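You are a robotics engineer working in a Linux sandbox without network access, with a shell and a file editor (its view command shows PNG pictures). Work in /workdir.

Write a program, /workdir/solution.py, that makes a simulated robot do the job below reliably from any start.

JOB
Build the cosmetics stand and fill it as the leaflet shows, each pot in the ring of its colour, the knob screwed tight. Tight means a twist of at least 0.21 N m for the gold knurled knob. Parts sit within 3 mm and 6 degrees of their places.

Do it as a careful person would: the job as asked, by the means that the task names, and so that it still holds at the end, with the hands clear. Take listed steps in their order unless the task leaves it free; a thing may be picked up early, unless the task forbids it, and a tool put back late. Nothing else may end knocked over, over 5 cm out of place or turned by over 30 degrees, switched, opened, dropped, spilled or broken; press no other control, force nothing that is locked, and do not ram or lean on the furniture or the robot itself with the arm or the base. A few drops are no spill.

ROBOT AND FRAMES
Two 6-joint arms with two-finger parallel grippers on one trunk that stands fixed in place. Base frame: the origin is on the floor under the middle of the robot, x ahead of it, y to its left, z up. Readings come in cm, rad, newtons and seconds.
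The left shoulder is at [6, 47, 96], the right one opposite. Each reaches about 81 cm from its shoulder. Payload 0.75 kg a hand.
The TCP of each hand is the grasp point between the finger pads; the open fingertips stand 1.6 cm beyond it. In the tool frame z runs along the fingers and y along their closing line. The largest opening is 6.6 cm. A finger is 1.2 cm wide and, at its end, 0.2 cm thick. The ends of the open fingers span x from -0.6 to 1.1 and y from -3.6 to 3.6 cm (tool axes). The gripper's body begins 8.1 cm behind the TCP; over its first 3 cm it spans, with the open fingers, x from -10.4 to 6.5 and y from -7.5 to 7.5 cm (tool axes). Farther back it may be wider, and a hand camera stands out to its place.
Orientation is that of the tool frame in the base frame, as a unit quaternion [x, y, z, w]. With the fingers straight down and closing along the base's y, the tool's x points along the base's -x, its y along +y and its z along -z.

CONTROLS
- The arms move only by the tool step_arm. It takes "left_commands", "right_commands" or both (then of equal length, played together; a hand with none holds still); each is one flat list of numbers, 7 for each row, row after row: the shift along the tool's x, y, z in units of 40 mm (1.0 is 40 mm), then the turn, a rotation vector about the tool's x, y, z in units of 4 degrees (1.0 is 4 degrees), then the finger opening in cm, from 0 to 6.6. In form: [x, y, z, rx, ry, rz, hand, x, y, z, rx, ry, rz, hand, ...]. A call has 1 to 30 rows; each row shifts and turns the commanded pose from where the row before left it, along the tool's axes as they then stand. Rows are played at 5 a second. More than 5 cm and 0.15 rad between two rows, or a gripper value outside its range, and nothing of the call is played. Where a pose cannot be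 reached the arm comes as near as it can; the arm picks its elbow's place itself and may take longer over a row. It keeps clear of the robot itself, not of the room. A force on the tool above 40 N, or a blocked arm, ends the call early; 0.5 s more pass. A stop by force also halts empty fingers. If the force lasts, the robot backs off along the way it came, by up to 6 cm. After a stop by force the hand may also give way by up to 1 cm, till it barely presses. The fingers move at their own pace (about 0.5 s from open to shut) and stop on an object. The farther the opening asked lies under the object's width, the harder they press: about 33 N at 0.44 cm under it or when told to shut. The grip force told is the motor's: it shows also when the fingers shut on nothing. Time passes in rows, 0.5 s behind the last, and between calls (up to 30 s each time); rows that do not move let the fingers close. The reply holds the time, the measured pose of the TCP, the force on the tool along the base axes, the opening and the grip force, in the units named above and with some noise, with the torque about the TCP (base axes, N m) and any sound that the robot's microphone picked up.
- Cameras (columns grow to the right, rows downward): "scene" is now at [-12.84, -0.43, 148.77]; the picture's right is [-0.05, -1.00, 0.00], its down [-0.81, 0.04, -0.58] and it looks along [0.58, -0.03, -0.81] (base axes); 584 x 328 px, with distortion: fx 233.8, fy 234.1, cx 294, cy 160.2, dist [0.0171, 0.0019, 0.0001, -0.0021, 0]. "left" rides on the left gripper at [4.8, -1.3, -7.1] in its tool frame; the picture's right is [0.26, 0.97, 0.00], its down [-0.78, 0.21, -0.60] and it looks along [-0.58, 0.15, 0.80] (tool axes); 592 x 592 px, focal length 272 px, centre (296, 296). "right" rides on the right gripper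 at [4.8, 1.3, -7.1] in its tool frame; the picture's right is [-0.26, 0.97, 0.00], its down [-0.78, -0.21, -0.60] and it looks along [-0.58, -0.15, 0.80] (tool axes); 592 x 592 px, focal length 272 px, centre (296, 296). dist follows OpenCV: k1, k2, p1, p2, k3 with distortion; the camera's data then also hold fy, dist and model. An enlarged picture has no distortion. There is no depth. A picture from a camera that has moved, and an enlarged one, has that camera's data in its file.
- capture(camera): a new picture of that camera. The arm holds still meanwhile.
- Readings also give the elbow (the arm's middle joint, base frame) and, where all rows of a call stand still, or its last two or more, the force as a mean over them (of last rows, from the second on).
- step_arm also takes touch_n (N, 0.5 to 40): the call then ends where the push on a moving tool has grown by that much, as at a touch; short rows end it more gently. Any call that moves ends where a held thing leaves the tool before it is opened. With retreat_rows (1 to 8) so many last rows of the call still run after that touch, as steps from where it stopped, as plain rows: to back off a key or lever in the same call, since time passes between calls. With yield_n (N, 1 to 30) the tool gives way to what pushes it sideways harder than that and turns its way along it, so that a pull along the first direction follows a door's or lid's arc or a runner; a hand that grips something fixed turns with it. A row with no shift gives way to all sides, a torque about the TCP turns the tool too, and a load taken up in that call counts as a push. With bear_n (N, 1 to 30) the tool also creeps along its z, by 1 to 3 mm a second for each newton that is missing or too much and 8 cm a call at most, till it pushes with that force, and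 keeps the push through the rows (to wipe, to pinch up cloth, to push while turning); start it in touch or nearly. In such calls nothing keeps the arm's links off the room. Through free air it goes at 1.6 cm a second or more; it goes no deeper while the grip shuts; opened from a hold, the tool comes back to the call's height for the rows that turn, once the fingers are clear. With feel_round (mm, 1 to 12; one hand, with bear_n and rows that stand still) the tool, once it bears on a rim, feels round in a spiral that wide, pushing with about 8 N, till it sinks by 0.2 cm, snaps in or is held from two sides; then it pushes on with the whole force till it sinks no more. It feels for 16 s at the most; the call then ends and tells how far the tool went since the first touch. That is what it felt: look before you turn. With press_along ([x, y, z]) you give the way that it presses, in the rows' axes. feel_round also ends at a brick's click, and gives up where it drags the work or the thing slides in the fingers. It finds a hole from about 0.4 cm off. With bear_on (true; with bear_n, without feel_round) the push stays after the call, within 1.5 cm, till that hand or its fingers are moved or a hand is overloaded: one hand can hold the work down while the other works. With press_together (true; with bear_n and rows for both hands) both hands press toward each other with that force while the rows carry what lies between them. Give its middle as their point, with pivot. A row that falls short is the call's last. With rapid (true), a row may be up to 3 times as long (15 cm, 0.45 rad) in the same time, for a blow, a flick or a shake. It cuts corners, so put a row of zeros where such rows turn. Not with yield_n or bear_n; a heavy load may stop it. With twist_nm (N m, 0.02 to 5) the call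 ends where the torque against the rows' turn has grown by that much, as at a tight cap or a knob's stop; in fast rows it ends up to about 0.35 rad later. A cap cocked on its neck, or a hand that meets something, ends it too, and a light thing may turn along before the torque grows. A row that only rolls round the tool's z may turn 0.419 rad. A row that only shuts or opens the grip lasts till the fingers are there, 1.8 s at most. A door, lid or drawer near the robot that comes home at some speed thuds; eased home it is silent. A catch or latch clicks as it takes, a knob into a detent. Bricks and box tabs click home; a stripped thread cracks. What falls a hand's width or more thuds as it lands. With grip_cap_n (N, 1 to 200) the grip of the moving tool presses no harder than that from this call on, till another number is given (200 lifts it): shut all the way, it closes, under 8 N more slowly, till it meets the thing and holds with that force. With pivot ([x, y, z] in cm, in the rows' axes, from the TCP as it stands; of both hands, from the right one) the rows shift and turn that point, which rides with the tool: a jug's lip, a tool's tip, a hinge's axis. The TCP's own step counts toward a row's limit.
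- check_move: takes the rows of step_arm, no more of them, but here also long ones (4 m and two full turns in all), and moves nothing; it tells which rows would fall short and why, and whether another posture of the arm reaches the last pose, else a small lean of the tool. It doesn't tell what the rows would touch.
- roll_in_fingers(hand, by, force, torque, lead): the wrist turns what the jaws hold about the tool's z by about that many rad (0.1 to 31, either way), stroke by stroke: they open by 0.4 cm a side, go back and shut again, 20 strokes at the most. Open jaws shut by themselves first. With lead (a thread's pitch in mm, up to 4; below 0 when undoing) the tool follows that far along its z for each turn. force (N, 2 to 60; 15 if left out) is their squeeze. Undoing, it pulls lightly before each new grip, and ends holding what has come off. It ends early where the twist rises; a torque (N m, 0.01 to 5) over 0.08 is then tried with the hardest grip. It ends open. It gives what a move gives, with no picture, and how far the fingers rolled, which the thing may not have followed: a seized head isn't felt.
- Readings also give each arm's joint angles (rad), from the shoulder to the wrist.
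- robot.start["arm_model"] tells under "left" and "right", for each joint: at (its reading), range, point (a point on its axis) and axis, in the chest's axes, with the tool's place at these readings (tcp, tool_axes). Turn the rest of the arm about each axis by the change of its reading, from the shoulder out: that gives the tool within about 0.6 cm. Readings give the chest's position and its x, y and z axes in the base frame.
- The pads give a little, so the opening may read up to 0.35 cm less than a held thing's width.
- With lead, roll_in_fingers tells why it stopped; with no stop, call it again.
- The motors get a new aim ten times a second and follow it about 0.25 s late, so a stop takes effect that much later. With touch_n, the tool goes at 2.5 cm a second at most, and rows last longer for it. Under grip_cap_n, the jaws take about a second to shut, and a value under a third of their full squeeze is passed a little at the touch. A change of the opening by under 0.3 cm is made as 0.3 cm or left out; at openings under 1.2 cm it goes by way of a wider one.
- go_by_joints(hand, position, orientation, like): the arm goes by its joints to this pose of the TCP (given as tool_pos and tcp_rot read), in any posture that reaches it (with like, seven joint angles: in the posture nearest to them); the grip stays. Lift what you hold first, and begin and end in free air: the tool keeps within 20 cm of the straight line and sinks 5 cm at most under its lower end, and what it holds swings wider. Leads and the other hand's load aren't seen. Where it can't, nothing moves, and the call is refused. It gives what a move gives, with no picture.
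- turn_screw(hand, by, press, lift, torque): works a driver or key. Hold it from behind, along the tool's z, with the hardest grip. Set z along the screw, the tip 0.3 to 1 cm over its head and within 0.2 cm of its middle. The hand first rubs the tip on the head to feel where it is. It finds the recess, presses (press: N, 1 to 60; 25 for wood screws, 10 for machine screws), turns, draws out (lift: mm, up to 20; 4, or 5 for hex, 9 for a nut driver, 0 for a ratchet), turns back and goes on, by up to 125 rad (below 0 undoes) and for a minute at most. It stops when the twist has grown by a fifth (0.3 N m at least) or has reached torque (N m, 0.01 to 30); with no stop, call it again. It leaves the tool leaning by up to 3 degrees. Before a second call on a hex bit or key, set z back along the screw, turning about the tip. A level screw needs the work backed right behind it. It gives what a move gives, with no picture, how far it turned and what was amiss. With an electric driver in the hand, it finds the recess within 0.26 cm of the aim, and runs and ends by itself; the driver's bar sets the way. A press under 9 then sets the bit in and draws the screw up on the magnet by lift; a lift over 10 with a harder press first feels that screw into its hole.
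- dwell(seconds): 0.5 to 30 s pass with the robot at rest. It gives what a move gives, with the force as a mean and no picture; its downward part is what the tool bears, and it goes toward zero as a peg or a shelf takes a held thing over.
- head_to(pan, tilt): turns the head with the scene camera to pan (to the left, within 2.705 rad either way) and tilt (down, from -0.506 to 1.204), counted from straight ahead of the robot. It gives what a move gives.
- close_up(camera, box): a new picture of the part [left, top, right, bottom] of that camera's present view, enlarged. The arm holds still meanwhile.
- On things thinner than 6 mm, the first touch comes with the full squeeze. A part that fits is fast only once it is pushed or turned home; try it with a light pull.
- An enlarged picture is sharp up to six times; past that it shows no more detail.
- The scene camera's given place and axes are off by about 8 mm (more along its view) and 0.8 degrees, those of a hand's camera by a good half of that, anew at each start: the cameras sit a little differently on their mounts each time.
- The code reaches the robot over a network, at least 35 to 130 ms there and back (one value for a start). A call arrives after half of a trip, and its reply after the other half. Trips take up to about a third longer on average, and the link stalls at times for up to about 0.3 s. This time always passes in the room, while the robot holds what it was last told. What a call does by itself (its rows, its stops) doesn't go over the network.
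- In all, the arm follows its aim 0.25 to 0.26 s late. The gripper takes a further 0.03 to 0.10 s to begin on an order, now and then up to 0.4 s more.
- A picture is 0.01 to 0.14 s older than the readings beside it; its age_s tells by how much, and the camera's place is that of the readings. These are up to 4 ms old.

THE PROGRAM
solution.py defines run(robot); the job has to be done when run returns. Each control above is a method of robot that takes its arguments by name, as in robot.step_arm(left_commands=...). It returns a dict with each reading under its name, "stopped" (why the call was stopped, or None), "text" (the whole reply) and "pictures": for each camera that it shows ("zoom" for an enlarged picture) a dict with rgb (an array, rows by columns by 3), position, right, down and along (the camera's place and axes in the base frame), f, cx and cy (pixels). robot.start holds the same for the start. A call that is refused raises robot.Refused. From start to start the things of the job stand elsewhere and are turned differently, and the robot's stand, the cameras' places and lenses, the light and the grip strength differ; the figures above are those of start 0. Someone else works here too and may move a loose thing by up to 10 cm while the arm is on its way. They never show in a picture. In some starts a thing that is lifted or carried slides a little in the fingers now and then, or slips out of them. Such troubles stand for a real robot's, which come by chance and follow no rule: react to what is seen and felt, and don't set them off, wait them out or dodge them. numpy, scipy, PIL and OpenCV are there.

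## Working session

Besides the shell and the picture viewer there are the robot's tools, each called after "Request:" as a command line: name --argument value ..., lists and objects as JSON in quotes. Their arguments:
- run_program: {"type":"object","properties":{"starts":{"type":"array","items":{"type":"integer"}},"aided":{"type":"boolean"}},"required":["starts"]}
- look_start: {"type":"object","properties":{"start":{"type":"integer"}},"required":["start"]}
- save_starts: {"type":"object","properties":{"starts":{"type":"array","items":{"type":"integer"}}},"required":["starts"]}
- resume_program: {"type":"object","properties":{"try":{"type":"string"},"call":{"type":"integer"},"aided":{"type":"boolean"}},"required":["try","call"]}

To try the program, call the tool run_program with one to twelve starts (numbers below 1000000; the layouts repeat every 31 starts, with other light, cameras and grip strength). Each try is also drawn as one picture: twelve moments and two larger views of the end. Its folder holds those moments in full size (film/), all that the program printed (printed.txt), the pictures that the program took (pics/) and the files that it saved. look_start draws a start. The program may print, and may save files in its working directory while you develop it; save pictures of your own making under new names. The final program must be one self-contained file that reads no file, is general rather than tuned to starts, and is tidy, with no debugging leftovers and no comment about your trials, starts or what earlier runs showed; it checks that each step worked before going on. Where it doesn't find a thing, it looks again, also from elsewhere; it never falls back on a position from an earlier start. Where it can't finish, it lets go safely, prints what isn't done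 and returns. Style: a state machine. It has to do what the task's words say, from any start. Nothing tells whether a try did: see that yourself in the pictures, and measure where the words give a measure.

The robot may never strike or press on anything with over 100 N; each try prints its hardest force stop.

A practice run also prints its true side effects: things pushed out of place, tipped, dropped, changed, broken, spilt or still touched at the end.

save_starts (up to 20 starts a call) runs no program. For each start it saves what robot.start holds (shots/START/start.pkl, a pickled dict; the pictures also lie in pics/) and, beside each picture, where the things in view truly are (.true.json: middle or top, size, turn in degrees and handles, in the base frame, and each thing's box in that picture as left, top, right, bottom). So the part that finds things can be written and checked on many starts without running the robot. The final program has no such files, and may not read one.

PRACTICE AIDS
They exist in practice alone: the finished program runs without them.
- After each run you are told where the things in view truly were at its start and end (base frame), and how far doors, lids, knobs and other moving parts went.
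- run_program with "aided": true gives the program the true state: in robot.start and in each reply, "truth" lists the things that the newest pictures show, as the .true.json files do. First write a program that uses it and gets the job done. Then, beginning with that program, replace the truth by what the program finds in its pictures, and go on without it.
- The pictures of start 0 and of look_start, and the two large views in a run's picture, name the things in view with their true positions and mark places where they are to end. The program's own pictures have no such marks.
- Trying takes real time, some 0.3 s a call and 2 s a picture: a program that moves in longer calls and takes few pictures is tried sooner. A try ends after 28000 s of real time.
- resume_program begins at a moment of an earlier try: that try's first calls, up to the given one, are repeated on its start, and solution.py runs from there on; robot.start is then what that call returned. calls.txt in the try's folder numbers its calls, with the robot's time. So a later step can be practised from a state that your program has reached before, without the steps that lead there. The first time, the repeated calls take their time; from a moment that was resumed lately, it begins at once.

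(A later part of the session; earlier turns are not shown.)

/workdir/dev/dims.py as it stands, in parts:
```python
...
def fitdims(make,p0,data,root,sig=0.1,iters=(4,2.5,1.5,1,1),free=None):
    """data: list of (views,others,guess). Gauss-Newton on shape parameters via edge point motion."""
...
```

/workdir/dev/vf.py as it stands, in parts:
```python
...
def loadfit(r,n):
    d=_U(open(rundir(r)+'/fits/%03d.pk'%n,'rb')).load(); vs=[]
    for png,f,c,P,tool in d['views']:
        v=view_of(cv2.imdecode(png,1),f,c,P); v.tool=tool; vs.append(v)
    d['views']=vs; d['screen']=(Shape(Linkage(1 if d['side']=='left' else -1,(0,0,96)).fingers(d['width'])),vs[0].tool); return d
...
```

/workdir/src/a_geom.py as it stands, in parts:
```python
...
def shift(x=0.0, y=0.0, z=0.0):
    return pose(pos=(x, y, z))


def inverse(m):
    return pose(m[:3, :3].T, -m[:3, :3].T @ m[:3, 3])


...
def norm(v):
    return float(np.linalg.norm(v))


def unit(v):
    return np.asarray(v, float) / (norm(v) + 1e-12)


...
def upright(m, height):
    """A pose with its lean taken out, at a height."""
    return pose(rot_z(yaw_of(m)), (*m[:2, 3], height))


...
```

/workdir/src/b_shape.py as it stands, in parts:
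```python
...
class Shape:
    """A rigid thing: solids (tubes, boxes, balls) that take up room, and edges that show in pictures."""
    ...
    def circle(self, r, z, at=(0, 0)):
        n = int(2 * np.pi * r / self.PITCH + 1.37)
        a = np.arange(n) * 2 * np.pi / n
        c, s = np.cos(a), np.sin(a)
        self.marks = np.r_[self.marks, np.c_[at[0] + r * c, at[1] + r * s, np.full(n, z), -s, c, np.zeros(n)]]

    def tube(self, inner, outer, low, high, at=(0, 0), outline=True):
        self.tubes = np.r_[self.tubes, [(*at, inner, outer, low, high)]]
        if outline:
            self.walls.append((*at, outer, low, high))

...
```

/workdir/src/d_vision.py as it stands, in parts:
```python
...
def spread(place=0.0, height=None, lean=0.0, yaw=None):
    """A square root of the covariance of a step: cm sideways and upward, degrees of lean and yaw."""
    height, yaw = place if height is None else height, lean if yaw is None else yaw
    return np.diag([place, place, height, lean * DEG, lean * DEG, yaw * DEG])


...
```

```bash
cd /workdir/dev && grep -E "fit00[5-9]" ../runs/024_start0/trace.txt | cut -c1-120; cat > d4.py <<'E'
from dims import *
def make(ri,ro,h,c1,c2):
    s=Shape(); s.tube(ri,ro,0,h); 
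    for r,z in((ro,h),(ro,0),(ri+c1,h),(ri,h-c1),(ri,c2)): s.circle(r,z)
    return s
D=[loadfit('024',n) for n in (5,8)]; F=[loadfit('024',n) for n in (6,7)]
for d,f in zip(D,F): print('rel',(inverse(f['pose'])@d['pose'])[:3,3].round(2),'view dir',(inverse(f['pose'])[:3,:3]@unit(d['pose'][:3,3]-d['views'][0].eye)).round(2),norm(d['pose'][:3,3]-d['views'][0].eye).__round__(1))
G=[D[1]['pose']]
p,poses=fitdims(make,[.44,1.2,.4,.07,.07],[(D[1]['views'],D[1]['others']+[D[1]['screen']],F[1]['pose']@shift(z=18.69))],spread(.02,.02,.2,.01),iters=(6,4,3,2,1.5,1,1))
print((inverse(F[1]['pose'])@poses[0])[:3,3].round(2))
d=loadfit('023',1); p,poses=fitdims(make,[.44,1.2,.4,.07,.07],[(d['views'],d['others']+[d['screen']],upright(d['pose'],75.7))],spread(.3,.01,.2,.01),iters=(6,4,3,2,1.5,1,1))
d=loadfit('023',4); p,poses=fitdims(make,[.44,1.2,.4,.07,.07],[(d['views'],d['others']+[d['screen']],d['pose'])],spread(.01,.01,.5,.01),iters=(6,4,3,2,1.5,1,1))
E
python d4.py; python vf.py 024 7 8 z g0.9
```

```text
   fit005 washer m0.88 n236 moved [-0.01, 0.01, 0.02] [1.9, 1.6, -0.0] doubt mm [0.27, 0.23, 0.21]
   fit006 foot m0.75 n1117 moved [-0.19, 0.2, 0.06] [0.3, 0.0, -0.9] doubt mm [0.17, 0.14, 0.06]
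   fit007 foot m0.85 n1352 moved [-0.02, -0.06, -0.07] [-0.2, 0.0, 0.4] doubt mm [0.22, 0.2, 0.11]
   fit008 washer m0.87 n247 moved [-0.09, 0.15, 0.06] [-0.5, -0.2, 0.0] doubt mm [0.33, 0.33, 0.45]
   fit009 washer m0.92 n169 moved [0.0, 0.1, 0.03] [-0.2, -0.3, 0.0] doubt mm [0.25, 0.24, 0.34]
rel [ 0.2  -0.03 18.98] view dir [-0.84 -0.16 -0.52] 9.8
rel [ 0.17 -0.04 18.82] view dir [-0.7  -0.11 -0.71] 16.2
p [0.417 1.24  0.38  0.075 0.07 ] sd [0.029 0.008 0.028 0.031 0.1  ]
[ 0.01 -0.03 18.69]
p [0.449 1.207 0.407 0.063 0.069] sd [0.006 0.004 0.011 0.007 0.019]
p [0.451 1.199 0.399 0.062 0.062] sd [0.004 0.005 0.005 0.004 0.009]
```

View /workdir/v/a.png

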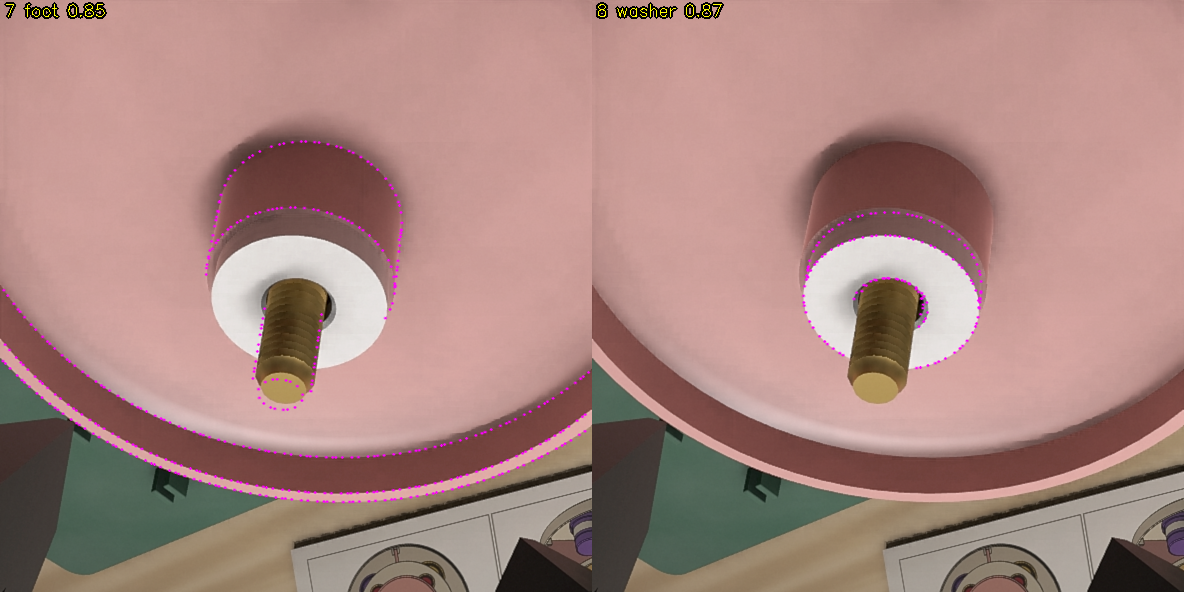

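```bash
cd /workdir; ls; wc -l src/*.py; ls runs | tail -12
```

```text
build.sh
dev
mont.py
pics
rp.sh
runs
shots
solution.py
src
start0
v
   118 src/a_geom.py
   130 src/b_shape.py
   281 src/c_parts.py
   244 src/d_vision.py
   281 src/e_arm.py
   322 src/f_world.py
    58 src/g_cal.py
   321 src/h_plan.py
   524 src/i_job.py
  2279 total
014_start3
014_start5
015_start0
016_start0
017_start0
018_start0
019_start0
020_start0
021_start0
022_start0
023_start0
024_start0
```

```bash
cd /workdir; cat src/i_job.py
```

```text
# ------------------------------------------------------------------ the job

class State(Enum):
    STOW = auto()
    LOCATE = auto()
    CALIBRATE = auto()
    SURVEY = auto()
    SEARCH = auto()
    CHOOSE = auto()
    HAUL = auto()
    PICK = auto()
    CARRY = auto()
    INSERT = auto()
    REPLAN = auto()
    SET_DOWN = auto()
    RELEASE = auto()
    SCREW = auto()
    RECOVER = auto()
    GIVE_UP = auto()
    FINISH = auto()


class Job:
    """The state machine: each state is the method of its name, and returns the next state."""

    SEEN = 0.45           # the least share of a thing's edges that a picture has to show
    PATIENCE = 12         # troubles and moves that may pass with no part getting onto the stand
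    SEARCH_ORDER = [TRAY, DISH, DIVIDER, *POTS, LIPSTICK, COLUMN, SPACER, WASHER, KNOB]

    def __init__(self, robot):
        self.robot, self.world = robot, World()
        self.arms = [Arm(robot, side, robot.start["chest position"]) for side in ("left", "right")]
        self.head = None
        self.calibrated = False
        self.move = None          # the move that is under way
        self.hold = None          # the pose of its thing in the tool's frame, while it is held
        self.way_out = None       # a tool pose straight toward which the working arm gets clear
        self.failed = None        # the state in which the last trouble came
        self.setbacks = 0

    def run(self, state=State.STOW):
        while state:
            if self.setbacks > self.PATIENCE + 5:
                state = State.GIVE_UP
            try:
                state = getattr(self, state.name.lower())()
            except Trouble as trouble:
                print(f"{state.name.lower()}: {trouble}")
                self.failed, self.setbacks = state, self.setbacks + 1
                state = None if state is State.GIVE_UP else State.RECOVER
        missing = Counter(thing.kind.name for thing in self.world.loose)
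        print("not done: " + ", ".join(f"{count} x {name}" for name, count in missing.items()) if missing else "done")

    @property
    def planner(self):
        return Planner(self.world, self.arms)

    @property
    def arm(self):
        return self.move.pick.arm

    @property
    def thing(self):
        return self.move.thing

    @property
    def held(self):
        """The pose of the thing in the hand."""
        return self.arm.pose @ self.hold

    def go(self, arm, posture):
        """Takes an arm, with what it holds, on a free way to a posture."""
        if self.hold is not None and arm is self.arm:
            route = self.planner.route(arm, arm.joints, posture, arm.width, self.thing, self.hold)
        else:
            route = self.planner.route(arm, arm.joints, posture, max(arm.opening, arm.width))
        if not route:
            raise Trouble(f"there is no free way for the {arm.side} arm")
        arm.travel(route)

    def park(self, keep=None):
        for arm in self.arms:
            if arm is not keep and np.abs(arm.joints - arm.park).max() > 0.15:
                self.go(arm, arm.park)

    # ---- getting to know the place

    def stow(self):
        for arm in self.arms:
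            arm.stow()
            arm.find_mount()
        return State.LOCATE

    def overview(self):
        corners = np.array(list(product((19, 80), (-56, 60), (74, 82))))
        return self.head.look(corners, 3, 2)

    def locate(self):
        self.head = Head(self.robot, pan=0.1 * (0, 1, -1)[self.setbacks % 3])
        world, view = self.world, self.overview()
        world.foot.pose, world.mat = None, find_mat(view)
        if world.mat is None:
            raise Trouble("the mat is not to be seen")
        foot = Finder(world, view).find(world.foot, self.SEEN)
        if foot is None:
            raise Trouble("the stand's foot is not to be seen")
        world.foot.pose = upright(foot, MAT)
        fit = Fitter([view], world.stand(), middle=UP * 2).find(world.foot.pose, spread(1.5, 1.0, 1.0, 2), 5)
        self.head.correction = world.foot.pose @ inverse(fit.pose)
        view.pose = self.head.correction @ view.pose
        guess = upright(self.head.correction @ world.mat, MAT)
        world.mat = Fitter([view], [(World.MAT_SHAPE, np.eye(4))]).find(guess, spread(1, 0, 0, 2)).pose
        world.rings = Finder(world, view).ring_colours()
        return State.CALIBRATE

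    def calibrate(self):
        world = self.world
        for arm in self.arms:
            calibration, solids = Calibration(arm, world.foot.pose), world.solids()

            def is_free(q):
                balls = arm.bulk(q, Arm.OPEN)
                return (balls[:-6, 2] - balls[:-6, 3]).min() > 100 and world.clearance(balls + (0, 0, 0, 2), solids) > 2.5

            postures = calibration.viewpoints(is_free, 11)
            wanted, spare = postures[:7], postures[7:]
            while wanted:
                q = wanted.pop(np.argmin([np.abs(p - arm.joints).max() for p in wanted]))
                direct = all(is_free(p) for p in np.linspace(arm.joints, q, 9)[1:-1])
                arm.travel([q] if direct else [arm.park, q])
                whole, screens = arm.look(), [arm.screen()]
                doubt = spread(2, 1.5, 3.5) if len(calibration.sightings) < 3 else spread(1, 1, 2)
                fit = Fitter([whole], world.stand(), screens, UP * 2).find(world.foot.pose, doubt, 5)
                near = arm.look(apply(fit.pose, FOOT.outline[FOOT.outline[:, 2] < 11]), 0.5)
                fit = Fitter([whole, near], world.stand(), screens, UP * 2).refine(fit.pose, fit.pose, spread(1, 1, 3))
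                if fit.match > 0.55:
                    calibration.add(near, fit.pose)
                if not wanted and spare and calibration.agreeing() < 6:
                    wanted.append(spare.pop(0))
            arm.travel([arm.park])
            if calibration.agreeing() < 4:
                raise Trouble(f"the {arm.side} hand's views of the foot do not agree")
        self.calibrated = True
        return State.SURVEY

    def survey(self):
        """Checks in a picture of the table that all is where it was, and looks for what is not."""
        world = self.world
        self.park()
        finder = Finder(world, self.overview(), mirages=world.mirages)
        stand = finder.stand(self.SEEN)
        if stand is None:
            raise Trouble("the stand is not to be seen")
        world.foot.pose = stand
        if self.hold is not None:
            self.thing.pose = self.held
        for thing in world.loose:
            if thing.pose is not None and not self.holds(thing):
                thing.pose = finder.confirm(thing, self.SEEN)
        self.find_missing(finder)
        if self.hold is not None:
            return State.REPLAN
        if not world.due() or self.setbacks > self.PATIENCE:
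            return State.FINISH
        return State.CHOOSE if self.ready() else State.SEARCH

    def holds(self, thing):
        return self.hold is not None and thing is self.thing

    def ready(self):
        """The parts that are due and whose places are known."""
        return [thing for thing in self.world.due() if thing.pose is not None]

    def find_missing(self, finder):
        for thing in sorted(self.world.loose, key=lambda t: self.SEARCH_ORDER.index(t.kind)):
            if thing.pose is None:
                thing.pose = finder.find(thing, self.SEEN)

    def search(self):
        """Looks over the table with the hands' cameras till a part that is due shows."""
        for radius, arm in product((27, 47), self.arms):
            self.park(arm)
            for waist in np.array([-0.2, -0.65, -1.05]) * arm.hand:
                tool = arm.base @ spin(waist) @ pose(rot_y(np.pi - 0.3), (radius, 0, 8))
                if self.planner.route(arm, arm.joints, arm.posture(tool), Arm.OPEN):
                    arm.opening = Arm.OPEN
                    self.go(arm, arm.posture(tool))
                    self.find_missing(Finder(self.world, arm.look(), [arm.screen()]))
                    if self.ready():
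                        return State.CHOOSE
        self.setbacks += 3
        raise Trouble(f"the {self.world.due()[0].kind.name} is not to be seen")

    def doubt(self, thing):
        """Forgets where a part was seen."""
        self.world.mirages.append((thing.kind, thing.pose))
        thing.pose = None

    # ---- one move

    def choose(self):
        things = self.ready()
        self.move = self.planner.next_move(things)
        if not self.move:
            for thing in things:
                self.doubt(thing)
            raise Trouble(f"there is no way to move the {things[0].kind.name}")
        self.setbacks += not self.move.onto_stand
        self.park(self.arm)
        return State.HAUL if self.thing is self.world.foot else State.PICK

    def sight_stand(self, arm, views, doubt):
        """Puts the stand's pose right by what a hand's camera shows."""
        world = self.world
        others = world.screens([world.foot]) + [arm.screen()]
        fit = Fitter(views, world.stand(), others, UP * 2).find(world.foot.pose, doubt)
        if fit.count > 60:
            if fit.match < self.SEEN + 0.1:
                raise Trouble("the stand is not where it was")
            world.foot.pose = fit.pose
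        return fit

    def sight(self, arm, views, thing, doubt):
        """A part's pose, near the known one, by what a hand's camera shows."""
        others = self.world.screens([thing]) + [arm.screen()]
        return Fitter(views, [(thing.kind.shape, np.eye(4))], others, thing.kind.middle).find(thing.pose, doubt)

    def approach(self, visit):
        arm = visit.arm
        arm.opening = visit.opening
        self.go(arm, arm.posture(visit.near))
        self.way_out = visit.near

    def grasp(self, visit):
        """Takes the open hand from its way in to the part, and shuts it there."""
        arm, tool, way = visit.arm, visit.tool, -unit(visit.back)
        arm.settle(np.eye(4), shift(*way * -3.5) @ tool, (0.2, 0.12, 0.3), way, rounds=4)
        for short in (0.5, 0.0):
            arm.glide((tool - arm.pose)[:3, 3] - way * short, step=1.0)
        if apart(arm.pose, tool)[0] > 0.45:
            raise Trouble(f"the hand does not get round the {self.thing.kind.name}")
        hold = inverse(arm.pose) @ visit.place
        hold[1, 3] = inverse(visit.grip.tool)[1, 3]
        arm.grip(0.0, grip_cap_n=self.thing.kind.squeeze)
        if not max(-0.45, Arm.EMPTY - visit.grip.width) < arm.width - visit.grip.width < 0.3:
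            raise Trouble(f"the {self.thing.kind.name} is not well in the hand")
        self.hold = hold

    @property
    def has_slipped(self):
        return self.arm.width < max(Arm.EMPTY, 0.3 * self.move.pick.grip.width)

    def check_grip(self):
        if self.has_slipped:
            raise Trouble(f"the {self.thing.kind.name} has slipped out")

    def let_go(self, visit):
        arm = visit.arm
        arm.grip(visit.opening)
        self.hold, self.way_out = None, shift(*visit.back) @ arm.pose
        arm.glide(UP * Arm.SLACK * 0.7, visit.back)
        self.way_out = None

    def haul(self):
        """Lifts the stand a little by its post, and sets it down elsewhere."""
        move, arm, foot = self.move, self.arm, self.world.foot
        known = inverse(foot.pose) @ move.pick.place
        self.approach(move.pick)
        self.sight_stand(arm, [arm.look()], spread(0.5, 0.1, 0.3, 2))
        move.pick.place = foot.pose @ known
        self.grasp(move.pick)
        low = arm.pose[2, 3]
        for _ in range(6):
            if arm.pose[2, 3] < low + 1.6:
                arm.glide(UP * (low + 2.4 - arm.pose[2, 3]), step=0.7)
        self.check_grip()
        foot.pose = move.put.place @ inverse(known)
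        arm.steer(shift(z=arm.pose[2, 3] - low) @ move.put.place @ inverse(self.hold), step=0.8)
        self.bring_down(low)
        foot.pose = upright(self.held @ inverse(known), MAT)
        self.let_go(move.put)
        with suppress(Trouble):
            self.sight_stand(arm, [arm.look()], spread(1.0, 0.1, 0.3, 8))
        return State.SURVEY

    def bring_down(self, height):
        """Lowers the hand to a height, or till its load stands."""
        arm = self.arm
        arm.glide(-UP * (0.5 * Arm.SLACK + max(arm.pose[2, 3] - height - 0.5, 0)), step=0.5)
        for _ in range(8):
            before = arm.pose[2, 3]
            if before < height + 0.1:
                return
            arm.glide(-UP * 0.4, step=0.3)
            if before - arm.pose[2, 3] < 0.15 and before < height + 0.8:
                return

    def pick(self):
        visit, arm, thing = self.move.pick, self.arm, self.thing
        known, lying = inverse(thing.pose) @ visit.place, lean_of(thing.pose) > 1
        self.approach(visit)
        view = arm.look(apply(thing.pose, thing.kind.outline), 2.0)
        fit = self.sight(arm, [view], thing, spread(0.6, 0.1 if thing.kind is DIVIDER else 0.4, 2,
                                                    5 if thing.kind.folds or lying else 0))
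        if fit.match < self.SEEN:
            self.doubt(thing)
            thing.pose = Finder(self.world, arm.look(), [arm.screen()]).find(thing, self.SEEN + 0.1)
            if thing.pose is None:
                raise Trouble(f"the {thing.kind.name} is not where it was")
            self.way_out, self.setbacks = None, self.setbacks + 1
            return State.CHOOSE
        distance, angle = apart(thing.pose, fit.pose)
        thing.pose = fit.pose
        if distance > 1.2 or angle > 9 * DEG:
            self.way_out, self.setbacks = None, self.setbacks + 1
            return State.CHOOSE
        visit.place = thing.pose @ known
        self.grasp(visit)
        self.way_out = shift(z=visit.rise) @ arm.pose
        arm.glide(UP * (visit.rise + Arm.SLACK), step=1.0)
        self.way_out = None
        self.check_grip()
        return State.CARRY

    def carry(self):
        self.go(self.arm, self.arm.posture(self.move.put.above))
        self.way_out = self.move.put.above
        self.check_grip()
        return State.INSERT if self.move.onto_stand else State.SET_DOWN

    def measure(self, doubt):
        """Finds how the part lies in the hand, and where the stand is."""
        arm, thing = self.arm, self.thing
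        points = apply(self.held, thing.kind.outline)
        views = [arm.look(), arm.look(np.r_[points, points - UP * 2], 0.5)]
        thing.pose = self.held
        for wide in (doubt, 1.0):
            fit = self.sight(arm, views, thing, spread(wide, wide, 12 * wide))
            if fit.match > self.SEEN:
                break
        else:
            raise Trouble(f"the {thing.kind.name} is not to be seen in the hand")
        thing.pose, self.hold = fit.pose, inverse(arm.pose) @ fit.pose
        if self.move.onto_stand:
            self.sight_stand(arm, views, spread(2 * doubt, 0.1, 0.2, 12 * doubt))
            for host in self.world.parts:
                if (host.kind, thing.kind) in ((COLUMN, DIVIDER), (TRAY, LIPSTICK)):
                    self.sight_seat(arm, views, host, host.seat, spread(0.05, 0, 0, 1))

    def sight_seat(self, arm, views, thing, seat, doubt):
        """Puts a part on the stand, as near to a seat as the views show it."""
        foot = self.world.foot.pose
        thing.seat, thing.pose = None, foot @ seat
        fit = self.sight(arm, views, thing, doubt)
        found = inverse(foot) @ fit.pose if fit.match > self.SEEN else seat
        thing.seat = upright(found, seat[2, 3])
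        return fit

    def seat(self):
        """The seat that the held part is to take, in the foot's frame."""
        wanted = inverse(self.world.foot.pose) @ self.move.put.place
        return min(self.world.seats(self.thing.kind), key=lambda seat: apart(seat, wanted)[0])

    def goal(self):
        """The pose that the held part is to take."""
        place = self.world.foot.pose @ self.seat() if self.move.onto_stand else self.move.put.place
        return self.thing.kind.turned_like(place, self.held)

    def height(self):
        """How far the held part is over its goal."""
        return (self.held - self.goal())[2, 3]

    def lead(self, x):
        """A frame in the part at x along its seat, and its goal, which leaves that end of the part some room."""
        goal = self.goal()
        frame = inverse(goal) @ self.world.foot.pose @ self.seat() @ shift(x) if x else np.eye(4)
        return frame, goal @ frame @ shift(-0.1 * np.sign(x))

    def aside(self, x):
        """The level shift that brings the held part's point at x over its goal."""
        frame, goal = self.lead(x)
        return (goal - self.held @ frame)[:3, 3] * (1, 1, 0)

    def lower(self, height, step, x=0.0):
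        """Takes the held part down to a height over its goal, and tells whether it gets there."""
        while self.height() > height + 0.1:
            before = self.height()
            down = min(before - height + 0.05, 3.0)
            self.arm.glide(self.aside(x) * 0.7 * (down > 1.5) - UP * down, step=step)
            if before - self.height() < 0.6 * down - 0.1:
                return self.height() < height + 0.2
        return True

    def line_up(self, x, height):
        """Holds the part squarely over its goal, by its point at x."""
        kind = self.thing.kind
        for room in (1.4, 1.9, 1.9):
            frame, goal = self.lead(x)
            self.arm.settle(self.hold @ frame, shift(z=height) @ goal, kind.play)
            self.measure(0.1)
            frame, goal = self.lead(x)
            miss = inverse(shift(z=height) @ goal) @ self.held @ frame
            if norm(miss[:3, 3] / kind.play) < room and lean_of(miss) < 1.5 * DEG:
                return

    def enter(self, x, top, free):
        """Brings the held part into a guide that begins this high over its seat; free is whether it is in none yet."""
        kind, inside = self.thing.kind, max(top - 0.6, self.thing.kind.drop)
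        for _ in range(5):
            if free:
                self.line_up(x, top + 0.7)
            elif not self.lower(top + 0.4, 1.0, x):
                break
            if not self.lower(inside, 0.3, x):
                with suppress(Trouble):
                    self.arm.feel(3, 6)
            if self.height() < top - 0.15 and self.lower(inside, 0.3, x):
                self.measure(0.15)
                if self.height() < inside + 0.25 and apart(self.held, self.goal())[1] < 4 * DEG:
                    return
            self.arm.glide(UP * (top + 1.2 - self.height() + Arm.SLACK), step=0.7)
            self.measure(0.3)
            if not free:
                self.arm.glide(self.aside(x) * 1.5 - UP * Arm.SLACK)
        raise Trouble(f"the {kind.name} does not go in")

    def insert(self):
        kind = self.thing.kind
        self.measure(0.3)
        distance, angle = apart(self.hold, inverse(self.move.put.grip.tool))
        if distance > 0.6 or angle > 5 * DEG:
            return State.REPLAN
        if kind is KNOB:
            return State.SCREW
        for number, (x, mouth) in enumerate(kind.mouths):
            self.enter(x, mouth - kind.level, number == 0)
        if not (self.lower(kind.drop + 0.5, 1.0, x) and self.lower(kind.drop, 0.3, x)):
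            raise Trouble(f"the {kind.name} sticks on its way down")
        return State.RELEASE

    def replan(self):
        """Finds a goal for the part as it lies in the hand: its seat, or else a place on the mat."""
        move, self.way_out = self.move, None
        self.thing.pose = self.held
        grip = Grip(inverse(self.hold), move.pick.grip.width, 0.0)
        may_seat = self.thing.failures[move.pick.grip] < 2 and self.setbacks <= self.PATIENCE
        self.move = self.planner.from_hand(move, grip, may_seat) or move
        if self.move is move:
            raise Trouble(f"there is no place for the {self.thing.kind.name}")
        return State.CARRY

    def set_down(self):
        with suppress(Trouble):
            self.measure(0.3)
        self.arm.settle(self.hold, shift(z=1.0) @ self.goal(), (0.5, 0.5, 0.4), rounds=3)
        self.lower(-0.05, 0.4)
        return State.RELEASE

    def release(self):
        """Lets the part go, and looks whether it stays where it should."""
        arm, thing, onto_stand = self.arm, self.thing, self.move.onto_stand
        seat, thing.pose = onto_stand and self.seat(), self.goal()
        self.let_go(self.move.put)
        views = [arm.look(), arm.look(apply(thing.pose, thing.kind.outline), 1.0)]
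        if onto_stand:
            self.sight_stand(arm, views, spread(0.3, 0.1, 0.2, 1.5))
        yaw = 4 * bool(thing.kind.folds)
        loose = self.sight(arm, views, thing, spread(0.3, 0.3, 3, yaw))
        if onto_stand:
            fit = self.sight_seat(arm, views, thing, seat, spread(0.15, 0.04, 0.5, yaw))
            distance, angle = apart(seat, thing.seat)
            if fit.match > max(self.SEEN, 0.78 * loose.match) and distance < 0.27 and angle < 5 * DEG:
                self.setbacks = 0
                return State.SURVEY
        thing.seat, thing.pose = None, loose.pose if loose.match > self.SEEN else None
        if onto_stand or thing.pose is None:
            raise Trouble(f"the {thing.kind.name} is not in its place")
        return State.SURVEY

    def screw(self):
        return None

    # ---- when a step has not worked

    def recover(self):
        """Gets the working hand clear, with the part if it still has it."""
        for arm in self.arms:
            arm.call("dwell", seconds=0.5)
        if not self.calibrated:
            return State.STOW
        if self.failed in (State.HAUL, State.PICK, State.CARRY, State.INSERT, State.RELEASE, State.SCREW):
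            self.thing.failures[self.move.pick.grip] += 1
        if self.hold is not None and self.thing is self.world.foot:
            self.bring_down((self.world.foot.pose @ self.move.pick.grip.tool)[2, 3])
            self.let_go(self.move.put)
        elif self.hold is not None and self.has_slipped:
            if self.failed is State.INSERT:
                return State.RELEASE
            self.hold = self.thing.pose = None
        if self.way_out is not None:
            way_out, self.way_out = self.way_out, None
            if self.hold is None:
                self.arm.grip(self.move.pick.opening)
            self.arm.glide((way_out - self.arm.pose)[:3, 3] + UP * Arm.SLACK, step=1.0)
        return State.SURVEY

    def give_up(self):
        """Lets what is still in a hand down till it stands, before the hand opens."""
        if self.hold is not None:
            with suppress(Trouble):
                self.arm.glide(UP * (TABLE - self.arm.pose[2, 3]), touch_n=6)
            self.arm.grip(min(self.arm.width + 1.5, Arm.OPEN))
            self.hold = None
            self.arm.glide(UP * 15)
        self.park()

    def finish(self):
        self.park()


def run(robot):
    Job(robot).run()
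```

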